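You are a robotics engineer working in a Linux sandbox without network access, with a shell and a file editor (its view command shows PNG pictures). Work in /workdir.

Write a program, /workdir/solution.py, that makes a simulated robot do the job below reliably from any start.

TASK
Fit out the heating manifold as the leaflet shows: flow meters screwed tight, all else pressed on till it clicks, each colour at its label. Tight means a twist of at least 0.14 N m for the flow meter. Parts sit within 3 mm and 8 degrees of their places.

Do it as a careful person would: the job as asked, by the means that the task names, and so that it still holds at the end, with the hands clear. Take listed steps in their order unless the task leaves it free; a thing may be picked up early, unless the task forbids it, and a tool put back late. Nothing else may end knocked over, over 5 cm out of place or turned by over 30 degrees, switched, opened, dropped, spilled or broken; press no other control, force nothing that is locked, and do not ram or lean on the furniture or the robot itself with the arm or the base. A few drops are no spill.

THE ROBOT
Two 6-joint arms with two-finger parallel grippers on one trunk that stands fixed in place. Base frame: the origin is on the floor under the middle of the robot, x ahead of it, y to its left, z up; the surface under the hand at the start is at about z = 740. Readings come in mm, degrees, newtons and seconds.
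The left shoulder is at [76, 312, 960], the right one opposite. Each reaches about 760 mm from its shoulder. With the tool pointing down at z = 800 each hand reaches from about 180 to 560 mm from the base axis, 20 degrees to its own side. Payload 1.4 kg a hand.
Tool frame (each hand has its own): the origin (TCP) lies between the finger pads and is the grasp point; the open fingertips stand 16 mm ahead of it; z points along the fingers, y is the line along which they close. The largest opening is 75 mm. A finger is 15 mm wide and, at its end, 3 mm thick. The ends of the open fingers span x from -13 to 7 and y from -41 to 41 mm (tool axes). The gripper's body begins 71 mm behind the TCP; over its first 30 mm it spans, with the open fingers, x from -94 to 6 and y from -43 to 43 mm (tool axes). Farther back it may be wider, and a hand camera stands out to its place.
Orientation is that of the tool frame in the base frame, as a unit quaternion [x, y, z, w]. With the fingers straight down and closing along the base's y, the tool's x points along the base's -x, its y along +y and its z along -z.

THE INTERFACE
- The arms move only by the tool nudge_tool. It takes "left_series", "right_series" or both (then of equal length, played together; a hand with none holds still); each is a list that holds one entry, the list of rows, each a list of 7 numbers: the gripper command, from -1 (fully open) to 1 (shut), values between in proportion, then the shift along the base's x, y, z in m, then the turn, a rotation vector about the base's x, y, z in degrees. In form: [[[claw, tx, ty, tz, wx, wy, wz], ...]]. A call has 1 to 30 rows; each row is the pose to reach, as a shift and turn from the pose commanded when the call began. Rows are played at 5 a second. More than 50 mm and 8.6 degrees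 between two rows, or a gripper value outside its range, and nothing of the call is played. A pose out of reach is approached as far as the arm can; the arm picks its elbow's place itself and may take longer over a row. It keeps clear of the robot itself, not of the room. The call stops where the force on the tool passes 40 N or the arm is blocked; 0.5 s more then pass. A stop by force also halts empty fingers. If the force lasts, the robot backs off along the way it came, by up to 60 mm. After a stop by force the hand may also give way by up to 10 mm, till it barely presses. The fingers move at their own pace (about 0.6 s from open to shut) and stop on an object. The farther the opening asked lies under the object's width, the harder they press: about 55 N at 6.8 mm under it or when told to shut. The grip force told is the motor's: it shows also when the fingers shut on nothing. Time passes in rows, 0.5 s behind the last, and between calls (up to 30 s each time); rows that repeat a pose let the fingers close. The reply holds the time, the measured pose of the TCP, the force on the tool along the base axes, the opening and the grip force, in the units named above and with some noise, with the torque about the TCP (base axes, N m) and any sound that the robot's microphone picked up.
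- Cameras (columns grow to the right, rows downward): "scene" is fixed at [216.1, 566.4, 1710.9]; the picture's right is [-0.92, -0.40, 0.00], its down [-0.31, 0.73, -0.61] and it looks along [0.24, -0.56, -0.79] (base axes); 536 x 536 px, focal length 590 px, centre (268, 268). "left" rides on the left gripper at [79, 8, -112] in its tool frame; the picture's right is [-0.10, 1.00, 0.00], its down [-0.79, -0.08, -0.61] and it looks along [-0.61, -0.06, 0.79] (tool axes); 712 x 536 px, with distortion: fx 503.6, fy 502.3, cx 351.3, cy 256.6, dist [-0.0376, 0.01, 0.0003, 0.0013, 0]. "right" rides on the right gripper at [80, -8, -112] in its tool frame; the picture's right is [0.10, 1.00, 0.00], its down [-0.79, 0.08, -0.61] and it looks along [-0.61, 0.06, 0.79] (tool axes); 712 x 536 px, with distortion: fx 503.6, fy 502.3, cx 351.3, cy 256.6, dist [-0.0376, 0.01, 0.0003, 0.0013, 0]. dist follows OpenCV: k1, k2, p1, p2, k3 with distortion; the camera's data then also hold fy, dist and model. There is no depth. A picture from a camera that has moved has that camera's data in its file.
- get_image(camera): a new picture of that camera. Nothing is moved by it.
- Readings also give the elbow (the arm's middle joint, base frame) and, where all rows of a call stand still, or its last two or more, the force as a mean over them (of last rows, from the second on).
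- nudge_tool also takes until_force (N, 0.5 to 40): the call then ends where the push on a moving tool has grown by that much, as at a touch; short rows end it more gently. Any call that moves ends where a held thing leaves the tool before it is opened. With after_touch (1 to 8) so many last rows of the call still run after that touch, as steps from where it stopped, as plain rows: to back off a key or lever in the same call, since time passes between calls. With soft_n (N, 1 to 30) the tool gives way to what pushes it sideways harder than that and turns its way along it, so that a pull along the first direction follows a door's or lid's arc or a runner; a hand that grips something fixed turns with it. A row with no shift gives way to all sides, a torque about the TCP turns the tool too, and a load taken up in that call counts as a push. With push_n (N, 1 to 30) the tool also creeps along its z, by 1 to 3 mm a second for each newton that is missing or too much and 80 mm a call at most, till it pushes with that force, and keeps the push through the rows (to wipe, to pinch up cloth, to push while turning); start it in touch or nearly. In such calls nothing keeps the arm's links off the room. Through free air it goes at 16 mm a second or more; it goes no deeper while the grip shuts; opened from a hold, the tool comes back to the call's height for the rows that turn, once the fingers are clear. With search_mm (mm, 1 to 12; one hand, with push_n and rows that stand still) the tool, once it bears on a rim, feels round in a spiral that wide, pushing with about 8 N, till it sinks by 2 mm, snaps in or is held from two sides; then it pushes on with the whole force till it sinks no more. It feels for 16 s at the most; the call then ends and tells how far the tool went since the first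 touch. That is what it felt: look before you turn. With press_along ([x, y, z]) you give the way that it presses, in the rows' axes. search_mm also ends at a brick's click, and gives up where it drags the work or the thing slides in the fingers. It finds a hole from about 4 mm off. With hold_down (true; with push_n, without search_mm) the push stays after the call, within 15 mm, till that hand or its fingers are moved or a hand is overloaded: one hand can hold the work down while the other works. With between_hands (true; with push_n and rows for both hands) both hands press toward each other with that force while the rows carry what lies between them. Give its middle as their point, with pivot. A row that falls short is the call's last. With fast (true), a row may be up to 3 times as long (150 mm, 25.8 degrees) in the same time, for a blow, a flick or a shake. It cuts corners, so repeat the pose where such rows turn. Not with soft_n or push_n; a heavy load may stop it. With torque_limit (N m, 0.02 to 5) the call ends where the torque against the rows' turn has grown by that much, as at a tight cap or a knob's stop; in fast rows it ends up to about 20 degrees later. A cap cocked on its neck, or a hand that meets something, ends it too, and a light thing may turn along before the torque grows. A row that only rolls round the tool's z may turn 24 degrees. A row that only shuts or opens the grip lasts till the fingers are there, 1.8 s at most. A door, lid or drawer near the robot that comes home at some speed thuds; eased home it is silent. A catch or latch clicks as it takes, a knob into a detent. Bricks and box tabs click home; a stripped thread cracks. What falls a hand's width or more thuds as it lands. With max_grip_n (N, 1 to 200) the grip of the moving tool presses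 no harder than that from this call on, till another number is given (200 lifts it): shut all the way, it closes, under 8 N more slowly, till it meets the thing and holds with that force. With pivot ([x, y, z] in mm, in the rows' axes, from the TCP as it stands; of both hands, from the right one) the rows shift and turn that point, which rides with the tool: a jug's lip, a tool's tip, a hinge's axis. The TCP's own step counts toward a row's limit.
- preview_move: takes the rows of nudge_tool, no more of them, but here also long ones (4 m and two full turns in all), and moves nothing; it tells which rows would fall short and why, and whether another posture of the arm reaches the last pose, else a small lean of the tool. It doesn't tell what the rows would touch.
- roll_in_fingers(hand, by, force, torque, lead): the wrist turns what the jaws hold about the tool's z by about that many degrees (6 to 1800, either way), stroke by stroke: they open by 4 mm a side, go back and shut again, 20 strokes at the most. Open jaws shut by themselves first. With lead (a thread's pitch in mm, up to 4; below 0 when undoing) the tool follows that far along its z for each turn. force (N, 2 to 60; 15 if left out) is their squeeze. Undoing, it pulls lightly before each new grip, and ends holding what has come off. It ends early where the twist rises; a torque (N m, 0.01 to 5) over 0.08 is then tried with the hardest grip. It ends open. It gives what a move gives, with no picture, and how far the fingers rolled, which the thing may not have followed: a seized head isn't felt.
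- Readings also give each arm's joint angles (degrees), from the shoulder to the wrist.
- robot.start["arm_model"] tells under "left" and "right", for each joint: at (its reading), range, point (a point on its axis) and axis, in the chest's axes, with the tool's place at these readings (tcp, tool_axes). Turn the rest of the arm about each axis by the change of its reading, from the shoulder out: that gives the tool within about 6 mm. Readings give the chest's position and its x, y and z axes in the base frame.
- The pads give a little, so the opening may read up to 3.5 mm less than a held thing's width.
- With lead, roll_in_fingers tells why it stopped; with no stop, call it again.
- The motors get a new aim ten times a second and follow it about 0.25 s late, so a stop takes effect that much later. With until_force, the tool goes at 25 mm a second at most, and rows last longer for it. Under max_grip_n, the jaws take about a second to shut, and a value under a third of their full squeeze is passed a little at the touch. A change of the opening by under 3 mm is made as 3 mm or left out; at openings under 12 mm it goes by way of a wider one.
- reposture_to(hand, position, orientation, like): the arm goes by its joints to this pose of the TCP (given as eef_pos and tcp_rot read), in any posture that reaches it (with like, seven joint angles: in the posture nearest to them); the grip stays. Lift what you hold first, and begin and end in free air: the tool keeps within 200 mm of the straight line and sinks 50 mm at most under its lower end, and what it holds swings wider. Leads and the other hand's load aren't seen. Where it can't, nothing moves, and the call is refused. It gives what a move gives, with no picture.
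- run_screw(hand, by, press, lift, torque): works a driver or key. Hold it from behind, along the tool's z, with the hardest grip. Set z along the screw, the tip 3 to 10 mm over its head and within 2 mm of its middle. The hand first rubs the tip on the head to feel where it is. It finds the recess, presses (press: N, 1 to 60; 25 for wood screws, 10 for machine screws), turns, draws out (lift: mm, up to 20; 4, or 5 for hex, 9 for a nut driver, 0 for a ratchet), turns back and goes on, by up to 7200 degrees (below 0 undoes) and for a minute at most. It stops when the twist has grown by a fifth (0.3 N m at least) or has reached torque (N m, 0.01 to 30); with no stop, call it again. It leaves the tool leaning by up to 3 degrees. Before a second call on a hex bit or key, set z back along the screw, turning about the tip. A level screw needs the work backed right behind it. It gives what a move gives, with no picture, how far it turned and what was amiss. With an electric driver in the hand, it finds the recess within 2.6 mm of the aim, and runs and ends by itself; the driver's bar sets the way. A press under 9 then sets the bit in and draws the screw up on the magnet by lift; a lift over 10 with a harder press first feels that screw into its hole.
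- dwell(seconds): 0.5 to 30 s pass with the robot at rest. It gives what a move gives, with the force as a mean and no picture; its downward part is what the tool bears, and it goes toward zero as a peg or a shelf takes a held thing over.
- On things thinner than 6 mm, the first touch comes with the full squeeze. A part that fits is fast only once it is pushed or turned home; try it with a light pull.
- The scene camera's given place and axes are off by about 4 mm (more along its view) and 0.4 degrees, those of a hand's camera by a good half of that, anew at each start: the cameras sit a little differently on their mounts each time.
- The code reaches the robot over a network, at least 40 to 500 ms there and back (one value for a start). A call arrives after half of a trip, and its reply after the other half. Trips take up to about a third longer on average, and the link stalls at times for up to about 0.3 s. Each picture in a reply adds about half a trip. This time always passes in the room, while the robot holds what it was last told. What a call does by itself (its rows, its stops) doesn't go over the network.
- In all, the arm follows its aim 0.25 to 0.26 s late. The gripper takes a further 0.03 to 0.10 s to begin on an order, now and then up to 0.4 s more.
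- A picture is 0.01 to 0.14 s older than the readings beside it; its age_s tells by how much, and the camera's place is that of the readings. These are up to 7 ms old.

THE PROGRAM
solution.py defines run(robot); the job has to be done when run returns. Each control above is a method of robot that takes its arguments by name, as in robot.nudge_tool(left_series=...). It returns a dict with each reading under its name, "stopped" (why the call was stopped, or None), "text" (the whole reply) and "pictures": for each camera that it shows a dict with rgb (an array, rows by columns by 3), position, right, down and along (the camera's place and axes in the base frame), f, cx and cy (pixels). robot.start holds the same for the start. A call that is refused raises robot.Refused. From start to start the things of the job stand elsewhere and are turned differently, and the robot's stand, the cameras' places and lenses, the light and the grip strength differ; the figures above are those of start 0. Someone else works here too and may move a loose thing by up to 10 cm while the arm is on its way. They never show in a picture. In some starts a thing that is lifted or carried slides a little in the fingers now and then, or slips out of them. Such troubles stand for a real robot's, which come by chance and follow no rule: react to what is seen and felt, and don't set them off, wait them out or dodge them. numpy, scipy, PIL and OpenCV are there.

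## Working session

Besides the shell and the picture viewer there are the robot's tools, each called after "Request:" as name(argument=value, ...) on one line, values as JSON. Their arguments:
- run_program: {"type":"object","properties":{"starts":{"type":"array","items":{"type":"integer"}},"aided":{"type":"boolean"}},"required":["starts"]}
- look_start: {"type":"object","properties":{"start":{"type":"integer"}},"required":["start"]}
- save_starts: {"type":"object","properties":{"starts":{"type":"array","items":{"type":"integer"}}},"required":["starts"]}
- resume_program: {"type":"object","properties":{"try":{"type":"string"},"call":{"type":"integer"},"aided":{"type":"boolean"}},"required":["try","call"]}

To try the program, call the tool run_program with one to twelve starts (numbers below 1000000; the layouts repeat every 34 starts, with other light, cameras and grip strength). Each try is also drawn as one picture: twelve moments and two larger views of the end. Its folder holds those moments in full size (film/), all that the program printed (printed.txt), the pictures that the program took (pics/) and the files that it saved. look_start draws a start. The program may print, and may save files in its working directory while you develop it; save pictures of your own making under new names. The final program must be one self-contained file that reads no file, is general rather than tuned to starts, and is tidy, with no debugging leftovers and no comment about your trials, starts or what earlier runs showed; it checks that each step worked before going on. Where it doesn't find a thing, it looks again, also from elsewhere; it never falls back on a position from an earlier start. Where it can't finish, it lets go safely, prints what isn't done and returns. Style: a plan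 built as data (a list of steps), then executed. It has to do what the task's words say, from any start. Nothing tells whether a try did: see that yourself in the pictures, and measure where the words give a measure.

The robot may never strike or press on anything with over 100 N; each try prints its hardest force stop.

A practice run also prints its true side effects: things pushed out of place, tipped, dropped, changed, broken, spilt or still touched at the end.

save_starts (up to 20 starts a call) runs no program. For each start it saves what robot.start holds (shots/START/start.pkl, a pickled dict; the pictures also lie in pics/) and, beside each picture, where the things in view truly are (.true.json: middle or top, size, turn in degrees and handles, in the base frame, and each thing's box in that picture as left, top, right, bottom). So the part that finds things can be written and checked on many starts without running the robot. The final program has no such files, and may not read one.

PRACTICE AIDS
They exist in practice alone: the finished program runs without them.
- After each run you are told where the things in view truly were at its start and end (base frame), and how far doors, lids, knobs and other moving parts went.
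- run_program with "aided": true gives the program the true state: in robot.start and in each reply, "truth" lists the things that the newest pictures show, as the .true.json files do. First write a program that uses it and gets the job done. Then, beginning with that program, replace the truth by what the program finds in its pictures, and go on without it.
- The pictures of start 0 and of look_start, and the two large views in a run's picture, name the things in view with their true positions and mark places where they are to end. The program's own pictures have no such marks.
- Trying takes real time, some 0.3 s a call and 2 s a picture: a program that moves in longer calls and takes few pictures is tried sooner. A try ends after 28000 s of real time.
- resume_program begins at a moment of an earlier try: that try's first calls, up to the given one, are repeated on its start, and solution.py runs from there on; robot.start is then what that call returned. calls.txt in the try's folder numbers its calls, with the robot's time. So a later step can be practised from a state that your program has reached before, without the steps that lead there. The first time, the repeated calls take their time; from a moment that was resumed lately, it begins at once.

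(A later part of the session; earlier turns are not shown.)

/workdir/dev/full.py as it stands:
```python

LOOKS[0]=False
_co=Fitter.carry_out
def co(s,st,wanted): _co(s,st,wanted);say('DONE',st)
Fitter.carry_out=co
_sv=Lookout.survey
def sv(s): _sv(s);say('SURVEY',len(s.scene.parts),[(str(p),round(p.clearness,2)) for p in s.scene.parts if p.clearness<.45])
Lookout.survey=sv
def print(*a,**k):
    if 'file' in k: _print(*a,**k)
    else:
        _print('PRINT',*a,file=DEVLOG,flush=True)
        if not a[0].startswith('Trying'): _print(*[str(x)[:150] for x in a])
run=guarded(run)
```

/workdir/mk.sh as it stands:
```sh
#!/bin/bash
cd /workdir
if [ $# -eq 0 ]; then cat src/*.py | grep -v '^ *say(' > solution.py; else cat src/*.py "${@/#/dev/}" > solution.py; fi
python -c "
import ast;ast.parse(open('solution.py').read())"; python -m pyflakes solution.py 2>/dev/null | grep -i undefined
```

View /workdir/tmp/a.png

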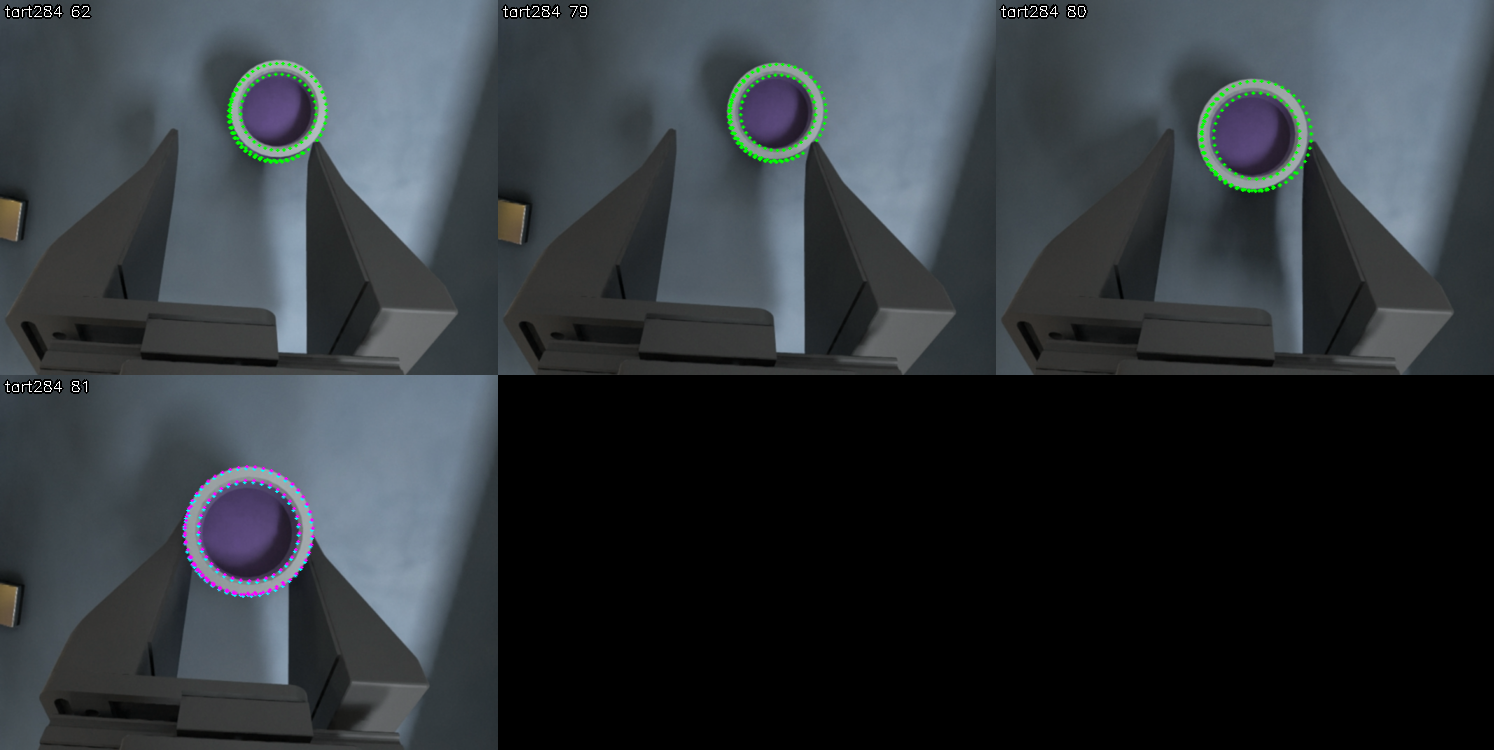

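```bash
cd /workdir; cat src/c_vision.py | sed -n 1,279p; sed -n 20,60p dev/common.py
```

```text
# ------------------------------------------------------------------ vision

# The ranges of hue, of saturation, of brightness, and of the brightness as a
# share of that of the surroundings.
ANY = (0, 999)
COLOURS = {
    "red": ((340, 372), (0.42, 1), (25, 999), ANY),
    "pink": ((335, 380), (0.14, 0.7), (60, 999), ANY),
    "orange": ((14, 35), (0.5, 1), (60, 999), ANY),
    "yellow": ((38, 64), (0.48, 1), (60, 999), ANY),
    "green": ((85, 160), (0.28, 1), (30, 999), ANY),
    "blue": ((198, 236), (0.42, 1), (30, 999), ANY),
    "purple": ((250, 305), (0.28, 1), (30, 999), ANY),
    "brass": ((22, 62), (0.45, 1), (20, 999), ANY),
    "white": (ANY, (0, 0.22), (80, 999), (0.95, 9)),
    "grey": (ANY, (0, 0.38), (55, 999), (0.8, 9)),
    "metal": (ANY, (0, 0.2), (40, 999), ANY),
    "tan": ((10, 70), (0, 0.38), (40, 999), ANY),
    "black": (ANY, (0, 0.55), (0, 110), (0, 0.75)),
}


@dataclass
class Shape:
    """What a thing looks like and what room it takes, in its own frame."""
    edges: np.ndarray       # rows of a point and the way the edge runs there
    cones: list             # (r0, z0, r1, z1), whose sides show as outlines
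    solids: np.ndarray
    marks: list             # (colour names, points that show one of them)
    flanks: list = None     # the marks that serve when it has fallen over
    piece: tuple = None     # the size of the pieces that a large thing is sought in

    def outline(self, eye):
        rows = [self.edges]
        bearing, far = np.arctan2(eye[1], eye[0]), np.hypot(eye[0], eye[1])
        for r0, z0, r1, z1 in self.cones:
            cosine = (r0 + (r1 - r0) * (eye[2] - z0) / (z1 - z0)) / far
            if abs(cosine) < 0.95:
                for a in bearing + np.array([1, -1]) * np.arccos(cosine):
                    way = np.array([np.cos(a), np.sin(a), 0])
                    rows.append(line(r0 * way + z0 * UP, r1 * way + z1 * UP))
        return np.vstack(rows)

    def spots(self, rotation, places, eye):
        """Each mark's names, and its points for the thing at each place.
        The marks of a round thing are turned so that their x faces the eye."""
        axes, marks = rotation.T, self.marks if stands(rotation) else self.flanks
        if self.cones:
            side = unit(np.cross(axes[2], eye - places))
            axes = np.stack(np.broadcast_arrays(np.cross(side, axes[2]), side, axes[2]), 1)
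        return [(names, places[:, None] + points @ axes) for names, points in marks]


def arcs(*rings):
    """Points on the near side of rings, each given as (radius, z)."""
    return np.vstack([ring(radius, z, 12)[[-2, -1, 0, 1, 2]] for radius, z in rings])


def line(start, end, pitch=2.0):
    start, end = np.array(start, float), np.array(end, float)
    count = max(1, int(np.linalg.norm(end - start) / pitch))
    along = (np.arange(count)[:, None] + 0.75) / (count + 0.5)
    return np.c_[start + along * (end - start),
                 np.tile(unit(end - start), (count, 1))]


def loop(corners, pitch=2.0):
    return np.vstack([line(a, b, pitch)
                      for a, b in zip(corners, np.roll(corners, -1, 0))])


def circle(radius, z, x=0.0, y=0.0, pitch=2.5):
    ways = ring(1, 0, max(8, int(2 * np.pi * radius / pitch)))
    return np.c_[ways * radius + (x, y, z), np.cross(UP, ways)]


def freedom(shifts, turns, axes=np.eye(3)):
    """How far a guessed pose may be off along and about the axes, as columns of steps."""
    return np.kron(np.eye(2), axes) * (*shifts, *turns)


@dataclass
class Fit:
    pose: np.ndarray
    support: float = 0.0            # how much of the outline was found, 0 to 1
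    count: int = 0                  # how many of its points were in view
    information: np.ndarray = None  # what the picture tells about the step


class View:
    """A hand camera's picture, with the camera's pose in the world."""

    GRIPPER_ROWS = 0.22     # the bottom of each picture shows the grey gripper

    def __init__(self, picture, camera, fingers):
        self.pose, self.fingers = camera, fingers
        self.focal = np.array([picture["f"], picture.get("fy", picture["f"])])
        self.centre = np.array([picture["cx"], picture["cy"]])
        self.distortion = picture.get("dist", np.zeros(5))
        rgb = picture["rgb"].astype(np.float32)
        height, width = rgb.shape[:2]
        self.size = np.array([width, height * (1 - self.GRIPPER_ROWS)])
        grey = rgb[-30:, width // 3:2 * width // 3].mean((0, 1))
        self.rgb = cv2.GaussianBlur(rgb * (grey.mean() / grey)**0.6, (0, 0), 0.7)
        soft = cv2.GaussianBlur(self.rgb, (0, 0), 0.9)
        hue, saturation, value = cv2.split(cv2.cvtColor(soft, cv2.COLOR_RGB2HSV))
        self.tones = hue, saturation, value, value / (cv2.blur(value, (91, 91)) + 1)
        du, dv = (cv2.Sobel(soft, -1, *way) / 8 for way in ((1, 0), (0, 1)))
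        self.slopes = np.dstack(
            [(du * du).sum(2), (du * dv).sum(2), (dv * dv).sum(2)])
        self.masks = {}

    @property
    def eye(self):
        return self.pose[:3, 3]

    def move_to(self, camera):
        self.fingers = placed(self.fingers, camera @ inverse(self.pose))
        self.pose = camera

    def project(self, points):
        local = (points - self.eye) @ self.pose[:3, :3]
        flat = local[..., :2] / np.maximum(local[..., 2:], 1e-3)
        x, y = np.moveaxis(np.clip(flat, -1.5, 1.5), -1, 0)
        k1, k2, p1, p2, k3 = self.distortion
        r2 = x * x + y * y
        gain = 1 + r2 * (k1 + r2 * (k2 + r2 * k3))
        return self.centre + self.focal * np.stack(
            [x * gain + 2 * p1 * x * y + p2 * (r2 + 2 * x * x),
             y * gain + p1 * (r2 + 2 * y * y) + 2 * p2 * x * y], -1)

    def frames(self, points):
        pixels = self.project(points)
        return ((pixels > 4) & (pixels < self.size - 5)).all(1)

    def sees(self, points, solids):
        """Which points are in the picture and not behind anything."""
        seen = self.frames(points)
        seen[seen] = ~hidden(self.fingers, points[seen], self.eye, 1.5)
        seen[seen] = ~hidden(solids, points[seen], self.eye)
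        return seen

    @staticmethod
    def sample(image, pixels):
        flat = pixels.reshape(len(pixels), -1, 2).astype(np.float32)
        values = np.concatenate([
            cv2.remap(image, flat[i:i + 30000], None, cv2.INTER_LINEAR)
            for i in range(0, len(flat), 30000)])
        return values.reshape(pixels.shape[:-1] + image.shape[2:])

    def mask(self, name):
        if name not in self.masks:
            (low, high), *ranges = COLOURS[name]
            found = (self.tones[0] - low) % 360 <= high - low
            for tone, (low, high) in zip(self.tones[1:], ranges):
                found &= (tone >= low) & (tone <= high)
            found[int(self.size[1]):] = False
            self.masks[name] = found.astype(np.float32)
        return self.masks[name]

    def share(self, names, points):
        """The share of the points (last but one axis) with such a colour."""
        mask = np.max([self.mask(name) for name in names], 0)
        return self.sample(mask, self.project(points)).mean(-1)

    def colour_scores(self, shape, rotation, places):
        """How well the shape's colours show, for it standing at each place."""
        return np.array([self.share(*mark)
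                         for mark in shape.spots(rotation, places, self.eye)])

    def shown_colours(self, shape, where, others):
        """For each mark in view, the colour it shows best and how well."""
        shown = {}
        marks = shape.spots(where[:3, :3], where[None, :3, 3], self.eye)
        for index, (names, (points,)) in enumerate(marks):
            seen = self.sees(points, others)
            if index > 0 and not stands(where):
                own = placed(shape.solids, where)
                apart = own[heights_over(own, points).max(1).min(1) > 2]
                seen &= ~(hidden(own, points, self.eye, -2.5) | hidden(apart, points, self.eye, 1))
            if seen.mean() >= 0.5:
                shown[index] = max((self.share([name], points[seen]), name)
                                   for name in names)
        return shown

    def edge_strength(self, pixels, normals):
        """0 to 1: how clear an edge with that normal shows at each pixel."""
        uu, uv, vv = np.moveaxis(self.sample(self.slopes, pixels), -1, 0)
        u, v = np.moveaxis(normals, -1, 0)
        across = np.maximum(uu * u * u + 2 * uv * u * v + vv * v * v, 0)
        along = np.maximum(uu + vv - across, 0)
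        clear = np.maximum(np.sqrt(across) - 1.5 * np.sqrt(along) - 0.7, 0)
        return clear / (clear + 2.5)

    def nearest_edges(self, pixels, normals, reach):
        """How far along its normal each pixel's edge lies, and its weight."""
        steps = np.arange(-reach - 1, reach + 1.1, 0.5)
        spots = pixels[:, None] + steps[:, None] * normals[:, None]
        aside = normals[:, None, ::-1] * (1, -1)
        colours = sum(self.sample(self.rgb, spots + k * aside)
                      for k in (-1, 0, 1)) / 3
        rise = np.linalg.norm(colours[:, 3:] - colours[:, :-3], axis=2)
        steps = (steps[4:-1] + steps[1:-4]) / 2
        before, peak, after = rise[:, :-2], rise[:, 1:-1], rise[:, 2:]
        height = peak * (peak >= before) * (peak >= after)
        best = (np.sqrt(height) * np.exp(-0.5 * (steps / reach)**2)).argmax(1)
        at = np.arange(len(pixels)), best
        fine = (before - after)[at] / ((before + after - 2 * peak)[at] - 1e-6)
        return (steps[best] + np.clip(fine, -1, 1) / 4,
                np.clip((height[at] - 4) / 12, 0, 1))

    def trace(self, shape, where, others=None):
        """The outline's points, pixels and normals: all that face the camera,
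        or, given the other things' solids, those that are in view."""
        rows = shape.outline(apply(inverse(where), self.eye))
        points = apply(where, rows[:, :3])
        seen = ~hidden(placed(shape.solids, where), points, self.eye)
        if others is not None:
            seen[seen] = self.sees(points[seen], others)
        points, ways = points[seen], rows[seen, 3:] @ where[:3, :3].T
        pixels = self.project(points)
        ways = unit(self.project(points + 0.1 * ways) - pixels)
        return points, pixels, ways[:, ::-1] * (1, -1)

    def sweep(self, pixels, normals, reach, pieces):
        """Shifts each piece of an outline to where it lies best on the edges,
        and tells how far that takes each pixel along its normal."""
        span = np.arange(-reach, reach + 0.1, 1.0 if reach < 9 else 1.5)
        shifts = np.array(list(itertools.product(span, span)))
        strength = self.edge_strength(pixels + shifts[:, None], normals)
        strength *= 1 - 0.15 * (shifts**2).sum(1, keepdims=True) / reach**2
        offsets = np.zeros(len(pixels))
        for piece in np.unique(pieces):
            own = pieces == piece
            offsets[own] = normals[own] @ shifts[strength[:, own].sum(1).argmax()]
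        return offsets

    def fit(self, shape, guess, free, others, sweep=0, pivot=None):
        """Lays the shape's outline on the picture's edges.

        free holds the guess's freedoms, as steps about the pivot, and sweep
        tells by how many pixels it may be off."""
        pivot = pose(guess[:3, 3] if pivot is None else pivot)
        amounts, where = np.zeros(free.shape[1]), guess
        rounds = [("whole", sweep)] * (sweep > 0)
        if sweep > 12:
            rounds += [("pieces", 14), ("pieces", 7)] if shape.piece else [("whole", 6)]
        rounds += [("points", reach) for reach in (4, 3, 2, 1.5, 1.5)]
        for manner, reach in rounds:
            points, pixels, normals = self.trace(shape, where, others)
            if len(points) < 12:
                return Fit(guess)
            if manner == "points":
                offsets, weights = self.nearest_edges(pixels, normals, reach)
            else:
                pieces = np.zeros(len(points))
                if manner == "pieces":
                    pieces = apply(inverse(where), points) // shape.piece @ (50, 1, 0)
                offsets = self.sweep(pixels, normals, reach, pieces)
                weights = np.ones(len(points))
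            scale = reach / 2.5
            pulls = np.stack([((self.project(points + 0.01 * way) - pixels)
                               * normals).sum(1) / 0.01 for way in np.eye(3)], 1)
            levers = points - pivot[:3, 3] - (free @ amounts)[:3]
            slopes = np.c_[pulls, np.radians(np.cross(levers, pulls))]
            rows, change = slopes @ free, np.zeros(len(amounts))
            for loose in (3, 2, 1, 1):
                misses = (offsets - rows @ change) / (scale * loose)
                trust = weights / (1 + misses**2)**2 / max(1.0, scale)**2
                change = np.linalg.solve(
                    rows.T * trust @ rows + np.eye(len(amounts)),
                    rows.T * trust @ offsets - amounts)
            amounts = amounts + change
            where = moved(pivot, free @ amounts) @ inverse(pivot) @ guess
        spots = pixels + normals * (rows @ change)[:, None]
        return Fit(where, self.edge_strength(spots, normals).mean(), len(points),
                   slopes.T * trust @ slopes)
    return im
def crop(view,items,centre,half=42,size=300,others=None):
    u=view.project(np.array([centre],float))[0];h=half*503/np.linalg.norm(centre-view.eye);s=size/2/h
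    A=np.array([[-s,0,size/2+s*u[0]],[0,-s,size/2+s*u[1]]])
    im=cv2.warpAffine(np.clip(view.rgb,0,255).astype(np.uint8)[...,::-1].copy(),A,(size,size),flags=cv2.INTER_CUBIC)
    for shape,where,*col in items:
        for p in view.trace(shape,where,np.zeros((0,FACES,4)) if others is None else others)[1]: cv2.circle(im,tuple(((A[:,:2]@p+A[:,2])*16).astype(int)),14,col[0] if col else (0,255,0),-1,cv2.LINE_AA,4)
    return im
def sheet(ims,cols,path='/workdir/tmp/a.png'):
    ims=list(ims);ims+=[np.zeros_like(ims[0])]*(-len(ims)%cols)
    cv2.imwrite(path,np.vstack([np.hstack(ims[i:i+cols]) for i in range(0,len(ims),cols)]))
def true_views(s):
    L=pickle.load(open(f'/workdir/runs/005_start{s}/log.pkl','rb'));B=pickle.load(open(f'/workdir/tmp/true_005_start{s}.pkl','rb'))
    for i,l in enumerate(L):
        if B['good'][i]<90: continue
        side=l['side'];p=l['pic'];C=pose(B['C'][i],B['R'][i]);mount=inverse(Chain(side).tool(np.delete(l['r'][side+'_joint angles'],2)))@pose(p['position'],np.c_[p['right'],p['down'],p['along']])
        yield i,l,C,placed(finger_solids(75),C@inverse(mount))
NOTHING=np.zeros((0,FACES,4))
KIND={'flow meter':METER,'lock collar':COLLAR,'valve head':HEAD,'pipe thermometer':GAUGE,'wing handle':HANDLE,'air vent':VENT}
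M0S={0:pose((534.6,-77.3,0)),1:pose((533.8,-79,0)),3:pose((535,-77,0))}
def calibrated_views(s):
    """views of dataset s in the world of my own calibration; also the world->base transform guess"""
    f=f'/workdir/tmp/calviews{s}.pkl';D=list(true_views(s))
    if not os.path.exists(f):
        sc=Scene();out={}
        for side,order in(('left',[28,26,25,18,10,30,24,35,4,23,16]),('right',[56,57,55,64,67,80,81,53,79,58,62])):
            cal=Calibration(Chain(side));c=cal.chain;R={}
            for i,l,C,F in D:
                if l['side']!=side: continue
                p=l['pic'];q=np.delete(l['r'][side+'_joint angles'],2);R[i]=(q,cal.terms(q,q-l['cmd']),inverse(c.tool(q))@pose(p['position'],np.c_[p['right'],p['down'],p['along']])),p
            for i in order:
                if i not in R: continue
                rd,p=R[i];cam=cal.camera(*rd)[0];v=View(p,cam,placed(finger_solids(75),cam@inverse(rd[2])));fit=sc.find_manifold(v,cal.doubt(*rd))
                if fit is None: print('lost',s,i);continue
                cal.learn(*rd,inverse(fit.pose)@cam,fit.information);sc.read_labels(v,fit.pose)
            for i,(rd,p) in R.items(): out[i]=(cal.camera(*rd)[0],rd[2])
        print(sc.rooms,[{k:round(float(x),1) for k,x in v.items()} for v in sc.votes]);pickle.dump(out,open(f,'wb'))
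    out=pickle.load(open(f,'rb'))
    for i,l,C,F in D: yield i,View(l['pic'],out[i][0],placed(finger_solids(75),out[i][0]@inverse(out[i][1])))
KINDS={k.name:k for k in Scene.KINDS}
def load_views(run):
```

```bash
cd /workdir; cp -r src tmp/src_042; ./mk.sh hooks.py full.py; awk 'length>100' src/*.py | grep -v 'say(' | head; tail -3 solution.py
```

```text
        _print('PRINT',*a,file=DEVLOG,flush=True)
        if not a[0].startswith('Trying'): _print(*[str(x)[:150] for x in a])
run=guarded(run)
```

Request:
run_program(starts=[293,294,295,296,297,298,299,300,301,302,303,304])

```text
start 293: the program ran to its end; ended at 3229 s after 1244 calls; force stops 0; side effects: none; picture: runs/042_start293/film.png
truly, at the start (base frame, mm): flow meter middle [427.0, 325.0, 777.0], turned -115.0 degrees; flow meter middle [484.0, 299.0, 777.0], turned -115.0 degrees; flow meter middle [540.0, 273.0, 777.0], turned -115.0 degrees; flow meter middle [596.0, 247.0, 777.0], turned -115.0 degrees; lock collar middle [373.0, -197.0, 750.0], turned -53.0 degrees; lock collar middle [399.0, -292.0, 750.0], turned -112.0 degrees; lock collar middle [513.0, -354.0, 750.0], turned -74.0 degrees; lock collar middle [592.0, -290.0, 750.0], turned -79.0 degrees; valve head middle [578.0, -378.0, 766.0], turned -75.0 degrees; valve head middle [344.0, -380.0, 766.0], turned -68.0 degrees; valve head middle [707.0, -321.0, 766.0], turned -109.0 degrees; valve head middle [443.0, -374.0, 766.0], turned -102.0 degrees; pipe thermometer middle [453.0, 380.0, 759.0], turned -115.0 degrees; pipe thermometer middle [509.0, 354.0, 759.0], turned -115.0 degrees; wing handle middle [452.0, -473.0, 752.0], turned -51.0 degrees; wing handle middle [611.0, -462.0, 752.0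], turned -109.0 degrees
truly, at the end (base frame, mm): flow meter middle [485.0, -160.0, 834.0], turned -134.0 degrees; flow meter middle [485.0, 5.0, 834.0], turned -152.0 degrees; flow meter middle [485.0, -105.0, 834.0], turned -175.0 degrees; flow meter middle [485.0, -50.0, 834.0], turned -159.0 degrees; lock collar middle [485.0, -50.0, 824.0], turned -20.0 degrees; lock collar middle [485.0, -105.0, 824.0], turned 16.0 degrees; lock collar middle [485.0, 5.0, 824.0], turned -22.0 degrees; lock collar middle [485.0, -160.0, 824.0], turned -130.0 degrees; valve head middle [585.0, 5.0, 864.0], turned -37.0 degrees; valve head middle [585.0, -50.0, 864.0], turned 7.0 degrees; valve head middle [585.0, -105.0, 864.0], turned -71.0 degrees; valve head middle [585.0, -160.0, 864.0], turned -55.0 degrees; pipe thermometer middle [485.0, 65.0, 817.0], turned -91.0 degrees; pipe thermometer middle [585.0, 65.0, 853.0], turned -90.0 degrees; wing handle middle [485.0, 125.0, 818.0], turned 90.0 degrees; wing handle middle [585.0, 125.0, 854.0], turned 89.0 degrees
The manifold is fitted out.

start 294: the program ran to its end; ended at 2368 s after 1011 calls; force stops 0; side effects: none; picture: runs/042_start294/film.png
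truly, at the start (base frame, mm): flow meter middle [416.0, 242.0, 777.0], turned -85.0 degrees; flow meter middle [477.0, 248.0, 777.0], turned -85.0 degrees; flow meter middle [539.0, 253.0, 777.0], turned -85.0 degrees; flow meter middle [601.0, 259.0, 777.0], turned -85.0 degrees; lock collar middle [386.0, -203.0, 750.0], turned -54.0 degrees; lock collar middle [450.0, -303.0, 750.0], turned -96.0 degrees; lock collar middle [554.0, -301.0, 750.0], turned -90.0 degrees; valve head middle [569.0, -366.0, 766.0], turned -114.0 degrees; valve head middle [428.0, -401.0, 766.0], turned -121.0 degrees; valve head middle [729.0, -375.0, 766.0], turned -69.0 degrees; valve head middle [501.0, -383.0, 766.0], turned -84.0 degrees; pipe thermometer middle [410.0, 302.0, 759.0], turned -85.0 degrees; pipe thermometer middle [472.0, 307.0, 759.0], turned -85.0 degrees; wing handle middle [520.0, -503.0, 752.0], turned -102.0 degrees; wing handle middle [646.0, -475.0, 752.0], turned -123.0 degrees; air vent middle [534.0, 313.0, 775.0], turned -85.0 degrees
truly, at the end (base frame, mm): flow meter middle [485.0, -50.0, 834.0], turned -122.0 degrees; flow meter middle [485.0, 5.0, 834.0], turned -130.0 degrees; flow meter middle [485.0, -105.0, 834.0], turned -130.0 degrees; flow meter middle [485.0, -160.0, 834.0], turned -100.0 degrees; lock collar middle [485.0, -50.0, 824.0], turned -23.0 degrees; lock collar middle [485.0, 5.0, 824.0], turned -51.0 degrees; lock collar middle [485.0, -105.0, 824.0], turned 45.0 degrees; lock collar middle [485.0, -160.0, 824.0], turned -92.0 degrees; valve head middle [585.0, 5.0, 864.0], turned -75.0 degrees; valve head middle [585.0, -50.0, 864.0], turned -61.0 degrees; valve head middle [585.0, -105.0, 864.0], turned -23.0 degrees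; valve head middle [585.0, -160.0, 864.0], turned -8.0 degrees; pipe thermometer middle [485.0, 65.0, 816.0], turned -90.0 degrees; pipe thermometer middle [585.0, 65.0, 852.0], turned -88.0 degrees; wing handle middle [485.0, 125.0, 818.0], turned -90.0 degrees; wing handle middle [585.0, 125.0, 854.0], turned 88.0 degrees
The manifold is fitted out.

start 295: the program ran to its end; ended at 2391 s after 973 calls; force stops 0; side effects: none; picture: runs/042_start295/film.png
truly, at the start (base frame, mm): flow meter middle [386.0, 292.0, 777.0], turned -111.0 degrees; flow meter middle [444.0, 270.0, 777.0], turned -111.0 degrees; flow meter middle [502.0, 248.0, 777.0], turned -111.0 degrees; flow meter middle [560.0, 226.0, 777.0], turned -111.0 degrees; lock collar middle [336.0, -181.0, 750.0], turned -92.0 degrees; lock collar middle [470.0, -298.0, 750.0], turned -116.0 degrees; lock collar middle [531.0, -318.0, 750.0], turned -76.0 degrees; lock collar middle [640.0, -329.0, 750.0], turned -111.0 degrees; valve head middle [562.0, -380.0, 766.0], turned -94.0 degrees; valve head middle [372.0, -266.0, 766.0], turned -78.0 degrees; valve head middle [646.0, -438.0, 766.0], turned -86.0 degrees; valve head middle [498.0, -399.0, 766.0], turned -70.0 degrees; pipe thermometer middle [407.0, 348.0, 759.0], turned -111.0 degrees; pipe thermometer middle [465.0, 326.0, 759.0], turned -111.0 degrees; wing handle middle [525.0, -490.0, 752.0], turned -58.0 degrees; wing handle middle [439.0, -415.0, 752.0], turned -89.0 degrees
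truly, at the end (base frame, mm): flow meter middle [485.0, 5.0, 834.0], turned -148.0 degrees; flow meter middle [485.0, -160.0, 834.0], turned -163.0 degrees; flow meter middle [485.0, -105.0, 834.0], turned -172.0 degrees; flow meter middle [485.0, -50.0, 834.0], turned -148.0 degrees; lock collar middle [485.0, 5.0, 824.0], turned -77.0 degrees; lock collar middle [485.0, -105.0, 824.0], turned 12.0 degrees; lock collar middle [485.0, -50.0, 824.0], turned 21.0 degrees; lock collar middle [485.0, -160.0, 824.0], turned -87.0 degrees; valve head middle [585.0, 5.0, 864.0], turned -56.0 degrees; valve head middle [585.0, -50.0, 865.0], turned -48.0 degrees; valve head middle [585.0, -105.0, 864.0], turned -26.0 degrees; valve head middle [585.0, -160.0, 864.0], turned -8.0 degrees; pipe thermometer middle [485.0, 65.0, 817.0], turned -90.0 degrees; pipe thermometer middle [585.0, 65.0, 853.0], turned -90.0 degrees; wing handle middle [485.0, 125.0, 818.0], turned 90.0 degrees; wing handle middle [585.0, 125.0, 854.0], turned 89.0 degrees
The manifold is fitted out.

start 296: the program ran to its end; ended at 2480 s after 1055 calls; force stops 0; side effects: none; picture: runs/042_start296/film.png
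truly, at the start (base frame, mm): flow meter middle [353.0, 328.0, 777.0], turned -124.0 degrees; flow meter middle [405.0, 293.0, 777.0], turned -124.0 degrees; flow meter middle [456.0, 258.0, 777.0], turned -124.0 degrees; flow meter middle [507.0, 224.0, 777.0], turned -124.0 degrees; lock collar middle [373.0, -190.0, 750.0], turned -116.0 degrees; lock collar middle [501.0, -330.0, 750.0], turned -122.0 degrees; lock collar middle [705.0, -207.0, 750.0], turned -112.0 degrees; lock collar middle [703.0, -282.0, 750.0], turned -120.0 degrees; valve head middle [582.0, -403.0, 766.0], turned -88.0 degrees; valve head middle [364.0, -333.0, 766.0], turned -92.0 degrees; valve head middle [689.0, -391.0, 766.0], turned -116.0 degrees; valve head middle [423.0, -365.0, 766.0], turned -83.0 degrees; pipe thermometer middle [387.0, 378.0, 759.0], turned -124.0 degrees; pipe thermometer middle [438.0, 343.0, 759.0], turned -124.0 degrees; wing handle middle [527.0, -472.0, 752.0], turned -117.0 degrees; wing handle middle [525.0, -399.0, 752.0], turned -105.0 degrees
truly, at the end (base frame, mm): flow meter middle [485.0, -160.0, 834.0], turned 145.0 degrees; flow meter middle [485.0, 5.0, 834.0], turned -162.0 degrees; flow meter middle [485.0, -50.0, 834.0], turned -177.0 degrees; flow meter middle [485.0, -105.0, 834.0], turned -170.0 degrees; lock collar middle [485.0, 5.0, 824.0], turned -93.0 degrees; lock collar middle [485.0, -50.0, 824.0], turned -70.0 degrees; lock collar middle [485.0, -160.0, 824.0], turned -126.0 degrees; lock collar middle [485.0, -105.0, 824.0], turned -112.0 degrees; valve head middle [585.0, 5.0, 864.0], turned -50.0 degrees; valve head middle [585.0, -50.0, 864.0], turned -39.0 degrees; valve head middle [585.0, -105.0, 864.0],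 turned -63.0 degrees; valve head middle [585.0, -160.0, 864.0], turned 130.0 degrees; pipe thermometer middle [485.0, 65.0, 816.0], turned -90.0 degrees; pipe thermometer middle [585.0, 65.0, 853.0], turned -90.0 degrees; wing handle middle [485.0, 125.0, 818.0], turned 90.0 degrees; wing handle middle [585.0, 125.0, 854.0], turned -91.0 degrees
The manifold is fitted out.

start 297: the program ran to its end; ended at 2431 s after 1005 calls; force stops 0; side effects: none; picture: runs/042_start297/film.png
truly, at the start (base frame, mm): flow meter middle [392.0, 286.0, 777.0], turned -103.0 degrees; flow meter middle [453.0, 273.0, 777.0], turned -103.0 degrees; flow meter middle [513.0, 259.0, 777.0], turned -103.0 degrees; flow meter middle [574.0, 245.0, 777.0], turned -103.0 degrees; lock collar middle [447.0, -288.0, 750.0], turned -97.0 degrees; lock collar middle [506.0, -286.0, 750.0], turned -89.0 degrees; lock collar middle [584.0, -304.0, 750.0], turned -72.0 degrees; lock collar middle [708.0, -288.0, 750.0], turned -79.0 degrees; valve head middle [563.0, -373.0, 766.0], turned -104.0 degrees; valve head middle [393.0, -417.0, 766.0], turned -100.0 degrees; valve head middle [770.0, -282.0, 766.0], turned -81.0 degrees; valve head middle [496.0, -401.0, 766.0], turned -82.0 degrees; pipe thermometer middle [405.0, 345.0, 759.0], turned -103.0 degrees; pipe thermometer middle [466.0, 331.0, 759.0], turned -103.0 degrees; wing handle middle [494.0, -520.0, 752.0], turned -92.0 degrees; wing handle middle [657.0, -422.0, 752.0], turned -110.0 degrees
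truly, at the end (base frame, mm): flow meter middle [485.0, 5.0, 834.0], turned -155.0 degrees; flow meter middle [485.0, -160.0, 834.0], turned -163.0 degrees; flow meter middle [485.0, -105.0, 834.0], turned -163.0 degrees; flow meter middle [485.0, -50.0, 834.0], turned -138.0 degrees; lock collar middle [485.0, 5.0, 824.0], turned -65.0 degrees; lock collar middle [485.0, -50.0, 824.0], turned -6.0 degrees; lock collar middle [485.0, -105.0, 824.0], turned -125.0 degrees; lock collar middle [485.0, -160.0, 824.0], turned -63.0 degrees; valve head middle [585.0, 5.0, 864.0], turned -67.0 degrees; valve head middle [585.0, -50.0, 864.0], turned -32.0 degrees; valve head middle [585.0, -105.0, 864.0], turned -35.0 degrees; valve head middle [585.0, -160.0, 864.0], turned -21.0 degrees; pipe thermometer middle [485.0, 65.0, 817.0], turned -91.0 degrees; pipe thermometer middle [585.0, 65.0, 853.0], turned -89.0 degrees; wing handle middle [485.0, 125.0, 818.0], turned 90.0 degrees; wing handle middle [585.0, 125.0, 854.0], turned 89.0 degrees
The manifold is fitted out.

start 298: the program ran to its end; ended at 2342 s after 1018 calls; force stops 1, the hardest at 40 N; side effects: none; picture: runs/042_start298/film.png
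truly, at the start (base frame, mm): flow meter middle [384.0, 261.0, 777.0], turned -79.0 degrees; flow meter middle [445.0, 273.0, 777.0], turned -79.0 degrees; flow meter middle [506.0, 284.0, 777.0], turned -79.0 degrees; flow meter middle [567.0, 296.0, 777.0], turned -79.0 degrees; lock collar middle [402.0, -289.0, 750.0], turned -103.0 degrees; lock collar middle [485.0, -318.0, 750.0], turned -109.0 degrees; lock collar middle [572.0, -293.0, 750.0], turned -102.0 degrees; lock collar middle [656.0, -356.0, 750.0], turned -112.0 degrees; valve head middle [564.0, -379.0, 766.0], turned -97.0 degrees; valve head middle [324.0, -253.0, 766.0], turned -84.0 degrees; valve head middle [726.0, -404.0, 766.0], turned -57.0 degrees; valve head middle [377.0, -373.0, 766.0], turned -85.0 degrees; pipe thermometer middle [373.0, 320.0, 759.0], turned -79.0 degrees; pipe thermometer middle [434.0, 331.0, 759.0], turned -79.0 degrees; wing handle middle [480.0, -478.0, 752.0], turned -110.0 degrees; wing handle middle [462.0, -384.0, 752.0], turned -101.0 degrees
truly, at the end (base frame, mm): flow meter middle [485.0, 5.0, 834.0], turned -103.0 degrees; flow meter middle [485.0, -160.0, 834.0], turned -139.0 degrees; flow meter middle [485.0, -105.0, 834.0], turned -131.0 degrees; flow meter middle [485.0, -50.0, 834.0], turned -138.0 degrees; lock collar middle [485.0, 5.0, 824.0], turned -58.0 degrees; lock collar middle [485.0, -50.0, 824.0], turned -40.0 degrees; lock collar middle [485.0, -160.0, 824.0], turned -27.0 degrees; lock collar middle [485.0, -105.0, 824.0], turned -97.0 degrees; valve head middle [585.0, 5.0, 864.0], turned -60.0 degrees; valve head middle [585.0, -50.0, 864.0], turned -99.0 degrees; valve head middle [585.0, -105.0, 864.0], turned -12.0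 degrees; valve head middle [585.0, -160.0, 864.0], turned -17.0 degrees; pipe thermometer middle [485.0, 65.0, 817.0], turned -90.0 degrees; pipe thermometer middle [585.0, 65.0, 853.0], turned -88.0 degrees; wing handle middle [485.0, 125.0, 818.0], turned 90.0 degrees; wing handle middle [585.0, 125.0, 854.0], turned 90.0 degrees
The manifold is fitted out.

start 299: the program ran to its end; ended at 3018 s after 1126 calls; force stops 1, the hardest at 44 N; side effects: none; picture: runs/042_start299/film.png
truly, at the start (base frame, mm): flow meter middle [355.0, 225.0, 777.0], turned -78.0 degrees; flow meter middle [415.0, 238.0, 777.0], turned -78.0 degrees; flow meter middle [476.0, 251.0, 777.0], turned -78.0 degrees; flow meter middle [536.0, 264.0, 777.0], turned -78.0 degrees; lock collar middle [325.0, -195.0, 750.0], turned -83.0 degrees; lock collar middle [472.0, -297.0, 750.0], turned -78.0 degrees; lock collar middle [555.0, -307.0, 750.0], turned -104.0 degrees; lock collar middle [514.0, -371.0, 750.0], turned -52.0 degrees; valve head middle [591.0, -379.0, 766.0], turned -99.0 degrees; valve head middle [355.0, -392.0, 766.0], turned -74.0 degrees; valve head middle [736.0, -261.0, 766.0], turned -95.0 degrees; valve head middle [438.0, -373.0, 766.0], turned -71.0 degrees; pipe thermometer middle [342.0, 283.0, 759.0], turned -78.0 degrees; pipe thermometer middle [403.0, 296.0, 759.0], turned -78.0 degrees; wing handle middle [532.0, -449.0, 752.0], turned -95.0 degrees; wing handle middle [672.0, -504.0, 752.0], turned -63.0 degrees
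truly, at the end (base frame, mm): flow meter middle [485.0, 5.0, 834.0], turned -99.0 degrees; flow meter middle [485.0, -105.0, 834.0], turned -124.0 degrees; flow meter middle [485.0, -160.0, 834.0], turned -138.0 degrees; flow meter middle [485.0, -50.0, 834.0], turned -113.0 degrees; lock collar middle [485.0, 5.0, 824.0], turned -60.0 degrees; lock collar middle [485.0, -105.0, 824.0], turned -10.0 degrees; lock collar middle [485.0, -160.0, 824.0], turned -28.0 degrees; lock collar middle [485.0, -50.0, 824.0], turned 8.0 degrees; valve head middle [585.0, 5.0, 864.0], turned -61.0 degrees; valve head middle [585.0, -50.0, 864.0], turned -5.0 degrees; valve head middle [585.0, -105.0, 864.0], turned -128.0 degrees; valve head middle [585.0, -160.0, 864.0], turned -18.0 degrees; pipe thermometer middle [485.0, 65.0, 818.0], turned -90.0 degrees; pipe thermometer middle [585.0, 65.0, 853.0], turned -89.0 degrees; wing handle middle [485.0, 125.0, 818.0], turned 90.0 degrees; wing handle middle [585.0, 125.0, 854.0], turned 89.0 degrees
The manifold is fitted out.

start 300: the program ran to its end; ended at 2812 s after 1046 calls; force stops 0; side effects: none; picture: runs/042_start300/film.png
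truly, at the start (base frame, mm): flow meter middle [419.0, 236.0, 777.0], turned -83.0 degrees; flow meter middle [481.0, 244.0, 777.0], turned -83.0 degrees; flow meter middle [542.0, 252.0, 777.0], turned -83.0 degrees; flow meter middle [604.0, 260.0, 777.0], turned -83.0 degrees; lock collar middle [397.0, -234.0, 750.0], turned -97.0 degrees; lock collar middle [509.0, -293.0, 750.0], turned -81.0 degrees; lock collar middle [576.0, -295.0, 750.0], turned -79.0 degrees; lock collar middle [654.0, -289.0, 750.0], turned -78.0 degrees; valve head middle [585.0, -379.0, 766.0], turned -98.0 degrees; valve head middle [357.0, -297.0, 766.0], turned -68.0 degrees; valve head middle [669.0, -409.0, 766.0], turned -93.0 degrees; valve head middle [461.0, -395.0, 766.0], turned -113.0 degrees; pipe thermometer middle [411.0, 295.0, 759.0], turned -83.0 degrees; pipe thermometer middle [473.0, 303.0, 759.0], turned -83.0 degrees; wing handle middle [453.0, -477.0, 752.0], turned -98.0 degrees; wing handle middle [561.0, -494.0, 752.0], turned -73.0 degrees
truly, at the end (base frame, mm): flow meter middle [485.0, -105.0, 834.0], turned -129.0 degrees; flow meter middle [485.0, 5.0, 834.0], turned -114.0 degrees; flow meter middle [485.0, -50.0, 834.0], turned -121.0 degrees; flow meter middle [485.0, -160.0, 834.0], turned -137.0 degrees; lock collar middle [485.0, 5.0, 824.0], turned -60.0 degrees; lock collar middle [485.0, -50.0, 824.0], turned 1.0 degrees; lock collar middle [485.0, -105.0, 824.0], turned -11.0 degrees; lock collar middle [485.0, -160.0, 824.0], turned -40.0 degrees; valve head middle [585.0, 5.0, 865.0], turned -61.0 degrees; valve head middle [585.0, -50.0, 864.0], turned -53.0 degrees; valve head middle [585.0, -105.0, 864.0], turned -40.0 degrees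; valve head middle [585.0, -160.0, 864.0], turned -146.0 degrees; pipe thermometer middle [485.0, 65.0, 817.0], turned -91.0 degrees; pipe thermometer middle [585.0, 65.0, 853.0], turned -90.0 degrees; wing handle middle [485.0, 125.0, 818.0], turned -90.0 degrees; wing handle middle [585.0, 125.0, 854.0], turned 90.0 degrees
The manifold is fitted out.

start 301: the program ran to its end; ended at 2215 s after 974 calls; force stops 1, the hardest at 40 N; side effects: none; picture: runs/042_start301/film.png
truly, at the start (base frame, mm): flow meter middle [385.0, 222.0, 777.0], turned -88.0 degrees; flow meter middle [447.0, 224.0, 777.0], turned -88.0 degrees; flow meter middle [509.0, 226.0, 777.0], turned -88.0 degrees; flow meter middle [571.0, 229.0, 777.0], turned -88.0 degrees; lock collar middle [388.0, -276.0, 750.0], turned -90.0 degrees; lock collar middle [515.0, -291.0, 750.0], turned -96.0 degrees; lock collar middle [458.0, -315.0, 750.0], turned -115.0 degrees; lock collar middle [677.0, -255.0, 750.0], turned -102.0 degrees; valve head middle [578.0, -370.0, 766.0], turned -67.0 degrees; valve head middle [383.0, -403.0, 766.0], turned -113.0 degrees; valve head middle [700.0, -397.0, 766.0], turned -123.0 degrees; valve head middle [504.0, -379.0, 766.0], turned -110.0 degrees; pipe thermometer middle [383.0, 281.0, 759.0], turned -88.0 degrees; pipe thermometer middle [445.0, 284.0, 759.0], turned -88.0 degrees; wing handle middle [470.0, -509.0, 752.0], turned -99.0 degrees; wing handle middle [542.0, -483.0, 752.0], turned -103.0 degrees
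truly, at the end (base frame, mm): flow meter middle [485.0, -105.0, 834.0], turned -127.0 degrees; flow meter middle [485.0, -160.0, 834.0], turned -137.0 degrees; flow meter middle [485.0, 5.0, 834.0], turned -117.0 degrees; flow meter middle [485.0, -50.0, 834.0], turned -125.0 degrees; lock collar middle [485.0, -50.0, 824.0], turned -45.0 degrees; lock collar middle [485.0, -105.0, 824.0], turned -66.0 degrees; lock collar middle [485.0, 5.0, 824.0], turned -70.0 degrees; lock collar middle [485.0, -160.0, 824.0], turned -88.0 degrees; valve head middle [585.0, 5.0, 864.0], turned -29.0 degrees; valve head middle [585.0, -50.0, 864.0], turned -53.0 degrees; valve head middle [585.0, -105.0, 864.0], turned -78.0 degrees; valve head middle [585.0, -160.0, 864.0], turned -58.0 degrees; pipe thermometer middle [485.0, 65.0, 817.0], turned -90.0 degrees; pipe thermometer middle [585.0, 65.0, 852.0], turned -89.0 degrees; wing handle middle [485.0, 125.0, 818.0], turned -90.0 degrees; wing handle middle [585.0, 125.0, 854.0], turned -90.0 degrees
The manifold is fitted out.

start 302: the program ran to its end; ended at 2540 s after 975 calls; force stops 0; side effects: none; picture: runs/042_start302/film.png
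truly, at the start (base frame, mm): flow meter middle [382.0, 238.0, 777.0], turned -64.0 degrees; flow meter middle [438.0, 265.0, 777.0], turned -64.0 degrees; flow meter middle [493.0, 292.0, 777.0], turned -64.0 degrees; flow meter middle [549.0, 319.0, 777.0], turned -64.0 degrees; lock collar middle [299.0, -261.0, 750.0], turned -55.0 degrees; lock collar middle [410.0, -288.0, 750.0], turned -84.0 degrees; lock collar middle [672.0, -240.0, 750.0], turned -91.0 degrees; lock collar middle [612.0, -338.0, 750.0], turned -96.0 degrees; valve head middle [581.0, -404.0, 766.0], turned -105.0 degrees; valve head middle [376.0, -376.0, 766.0], turned -60.0 degrees; valve head middle [694.0, -337.0, 766.0], turned -90.0 degrees; valve head middle [506.0, -381.0, 766.0], turned -91.0 degrees; pipe thermometer middle [356.0, 292.0, 759.0], turned -64.0 degrees; pipe thermometer middle [412.0, 319.0, 759.0], turned -64.0 degrees; wing handle middle [400.0, -481.0, 752.0], turned -96.0 degrees; wing handle middle [572.0, -477.0, 752.0], turned -129.0 degrees
truly, at the end (base frame, mm): flow meter middle [485.0, -105.0, 834.0], turned -116.0 degrees; flow meter middle [485.0, -50.0, 834.0], turned -123.0 degrees; flow meter middle [485.0, 5.0, 834.0], turned -117.0 degrees; flow meter middle [485.0, -160.0, 834.0], turned -101.0 degrees; lock collar middle [485.0, -50.0, 824.0], turned -49.0 degrees; lock collar middle [485.0, 5.0, 824.0], turned -39.0 degrees; lock collar middle [485.0, -160.0, 824.0], turned -76.0 degrees; lock collar middle [485.0, -105.0, 824.0], turned -73.0 degrees; valve head middle [585.0, 5.0, 864.0], turned -60.0 degrees; valve head middle [585.0, -50.0, 864.0], turned 1.0 degrees; valve head middle [585.0, -105.0, 864.0], turned -45.0 degrees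; valve head middle [585.0, -160.0, 864.0], turned -38.0 degrees; pipe thermometer middle [485.0, 65.0, 817.0], turned -90.0 degrees; pipe thermometer middle [585.0, 65.0, 853.0], turned -90.0 degrees; wing handle middle [485.0, 125.0, 818.0], turned -89.0 degrees; wing handle middle [585.0, 125.0, 854.0], turned -91.0 degrees
The manifold is fitted out.

start 303: the program ran to its end; ended at 2120 s after 939 calls; force stops 0; side effects: none; picture: runs/042_start303/film.png
truly, at the start (base frame, mm): flow meter middle [355.0, 133.0, 777.0], turned -85.0 degrees; flow meter middle [417.0, 138.0, 777.0], turned -85.0 degrees; flow meter middle [478.0, 144.0, 777.0], turned -85.0 degrees; flow meter middle [540.0, 149.0, 777.0], turned -85.0 degrees; lock collar middle [343.0, -288.0, 750.0], turned -103.0 degrees; lock collar middle [477.0, -381.0, 750.0], turned -90.0 degrees; lock collar middle [536.0, -406.0, 750.0], turned -118.0 degrees; lock collar middle [633.0, -388.0, 750.0], turned -91.0 degrees; valve head middle [701.0, -412.0, 766.0], turned -121.0 degrees; valve head middle [359.0, -459.0, 766.0], turned -120.0 degrees; valve head middle [628.0, -484.0, 766.0], turned -73.0 degrees; valve head middle [462.0, -470.0, 766.0], turned -109.0 degrees; pipe thermometer middle [350.0, 192.0, 759.0], turned -85.0 degrees; pipe thermometer middle [411.0, 198.0, 759.0], turned -85.0 degrees; wing handle middle [457.0, -603.0, 752.0], turned -86.0 degrees; wing handle middle [585.0, -591.0, 752.0], turned -117.0 degrees
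truly, at the end (base frame, mm): flow meter middle [485.0, -95.0, 834.0], turned -129.0 degrees; flow meter middle [485.0, -150.0, 834.0], turned -115.0 degrees; flow meter middle [485.0, -205.0, 834.0], turned -114.0 degrees; flow meter middle [485.0, -260.0, 834.0], turned -122.0 degrees; lock collar middle [485.0, -95.0, 824.0], turned -74.0 degrees; lock collar middle [485.0, -205.0, 824.0], turned -15.0 degrees; lock collar middle [485.0, -150.0, 824.0], turned -104.0 degrees; lock collar middle [485.0, -260.0, 824.0], turned -53.0 degrees; valve head middle [585.0, -95.0, 864.0], turned -91.0 degrees; valve head middle [585.0, -150.0, 864.0], turned -45.0 degrees; valve head middle [585.0, -205.0, 864.0], turned -12.0 degrees; valve head middle [585.0, -260.0, 864.0], turned -41.0 degrees; pipe thermometer middle [485.0, -35.0, 817.0], turned -89.0 degrees; pipe thermometer middle [585.0, -35.0, 852.0], turned -89.0 degrees; wing handle middle [485.0, 25.0, 818.0], turned 90.0 degrees; wing handle middle [585.0, 25.0, 854.0], turned 89.0 degrees
The manifold is fitted out.

start 304: the program ran to its end; ended at 2546 s after 1058 calls; force stops 0; side effects: none; picture: runs/042_start304/film.png
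truly, at the start (base frame, mm): flow meter middle [454.0, 226.0, 777.0], turned -88.0 degrees; flow meter middle [516.0, 229.0, 777.0], turned -88.0 degrees; flow meter middle [578.0, 232.0, 777.0], turned -88.0 degrees; flow meter middle [640.0, 234.0, 777.0], turned -88.0 degrees; lock collar middle [391.0, -210.0, 750.0], turned -75.0 degrees; lock collar middle [434.0, -322.0, 750.0], turned -83.0 degrees; lock collar middle [520.0, -298.0, 750.0], turned -86.0 degrees; lock collar middle [643.0, -329.0, 750.0], turned -50.0 degrees; valve head middle [562.0, -359.0, 766.0], turned -93.0 degrees; valve head middle [307.0, -333.0, 766.0], turned -70.0 degrees; valve head middle [721.0, -383.0, 766.0], turned -128.0 degrees; valve head middle [464.0, -402.0, 766.0], turned -118.0 degrees; pipe thermometer middle [451.0, 286.0, 759.0], turned -88.0 degrees; pipe thermometer middle [513.0, 289.0, 759.0], turned -88.0 degrees; wing handle middle [378.0, -368.0, 752.0], turned -69.0 degrees; air vent middle [575.0, 292.0, 775.0], turned -88.0 degrees
truly, at the end (base frame, mm): flow meter middle [485.0, -160.0, 834.0], turned -153.0 degrees; flow meter middle [485.0, 5.0, 834.0], turned -116.0 degrees; flow meter middle [485.0, -50.0, 834.0], turned -123.0 degrees; flow meter middle [485.0, -105.0, 834.0], turned -131.0 degrees; lock collar middle [485.0, 5.0, 824.0], turned -45.0 degrees; lock collar middle [485.0, -50.0, 824.0], turned -21.0 degrees; lock collar middle [485.0, -105.0, 824.0], turned 12.0 degrees; lock collar middle [485.0, -160.0, 824.0], turned -35.0 degrees; valve head middle [585.0, 5.0, 864.0], turned -55.0 degrees; valve head middle [585.0, -50.0, 864.0], turned 36.0 degrees; valve head middle [585.0, -105.0, 864.0], turned -83.0 degrees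; valve head middle [585.0, -160.0, 864.0], turned -58.0 degrees; pipe thermometer middle [485.0, 65.0, 817.0], turned -89.0 degrees; pipe thermometer middle [585.0, 65.0, 853.0], turned -89.0 degrees; wing handle middle [485.0, 125.0, 818.0], turned 90.0 degrees; wing handle middle [585.0, 125.0, 854.0], turned 90.0 degrees
The manifold is fitted out.
```

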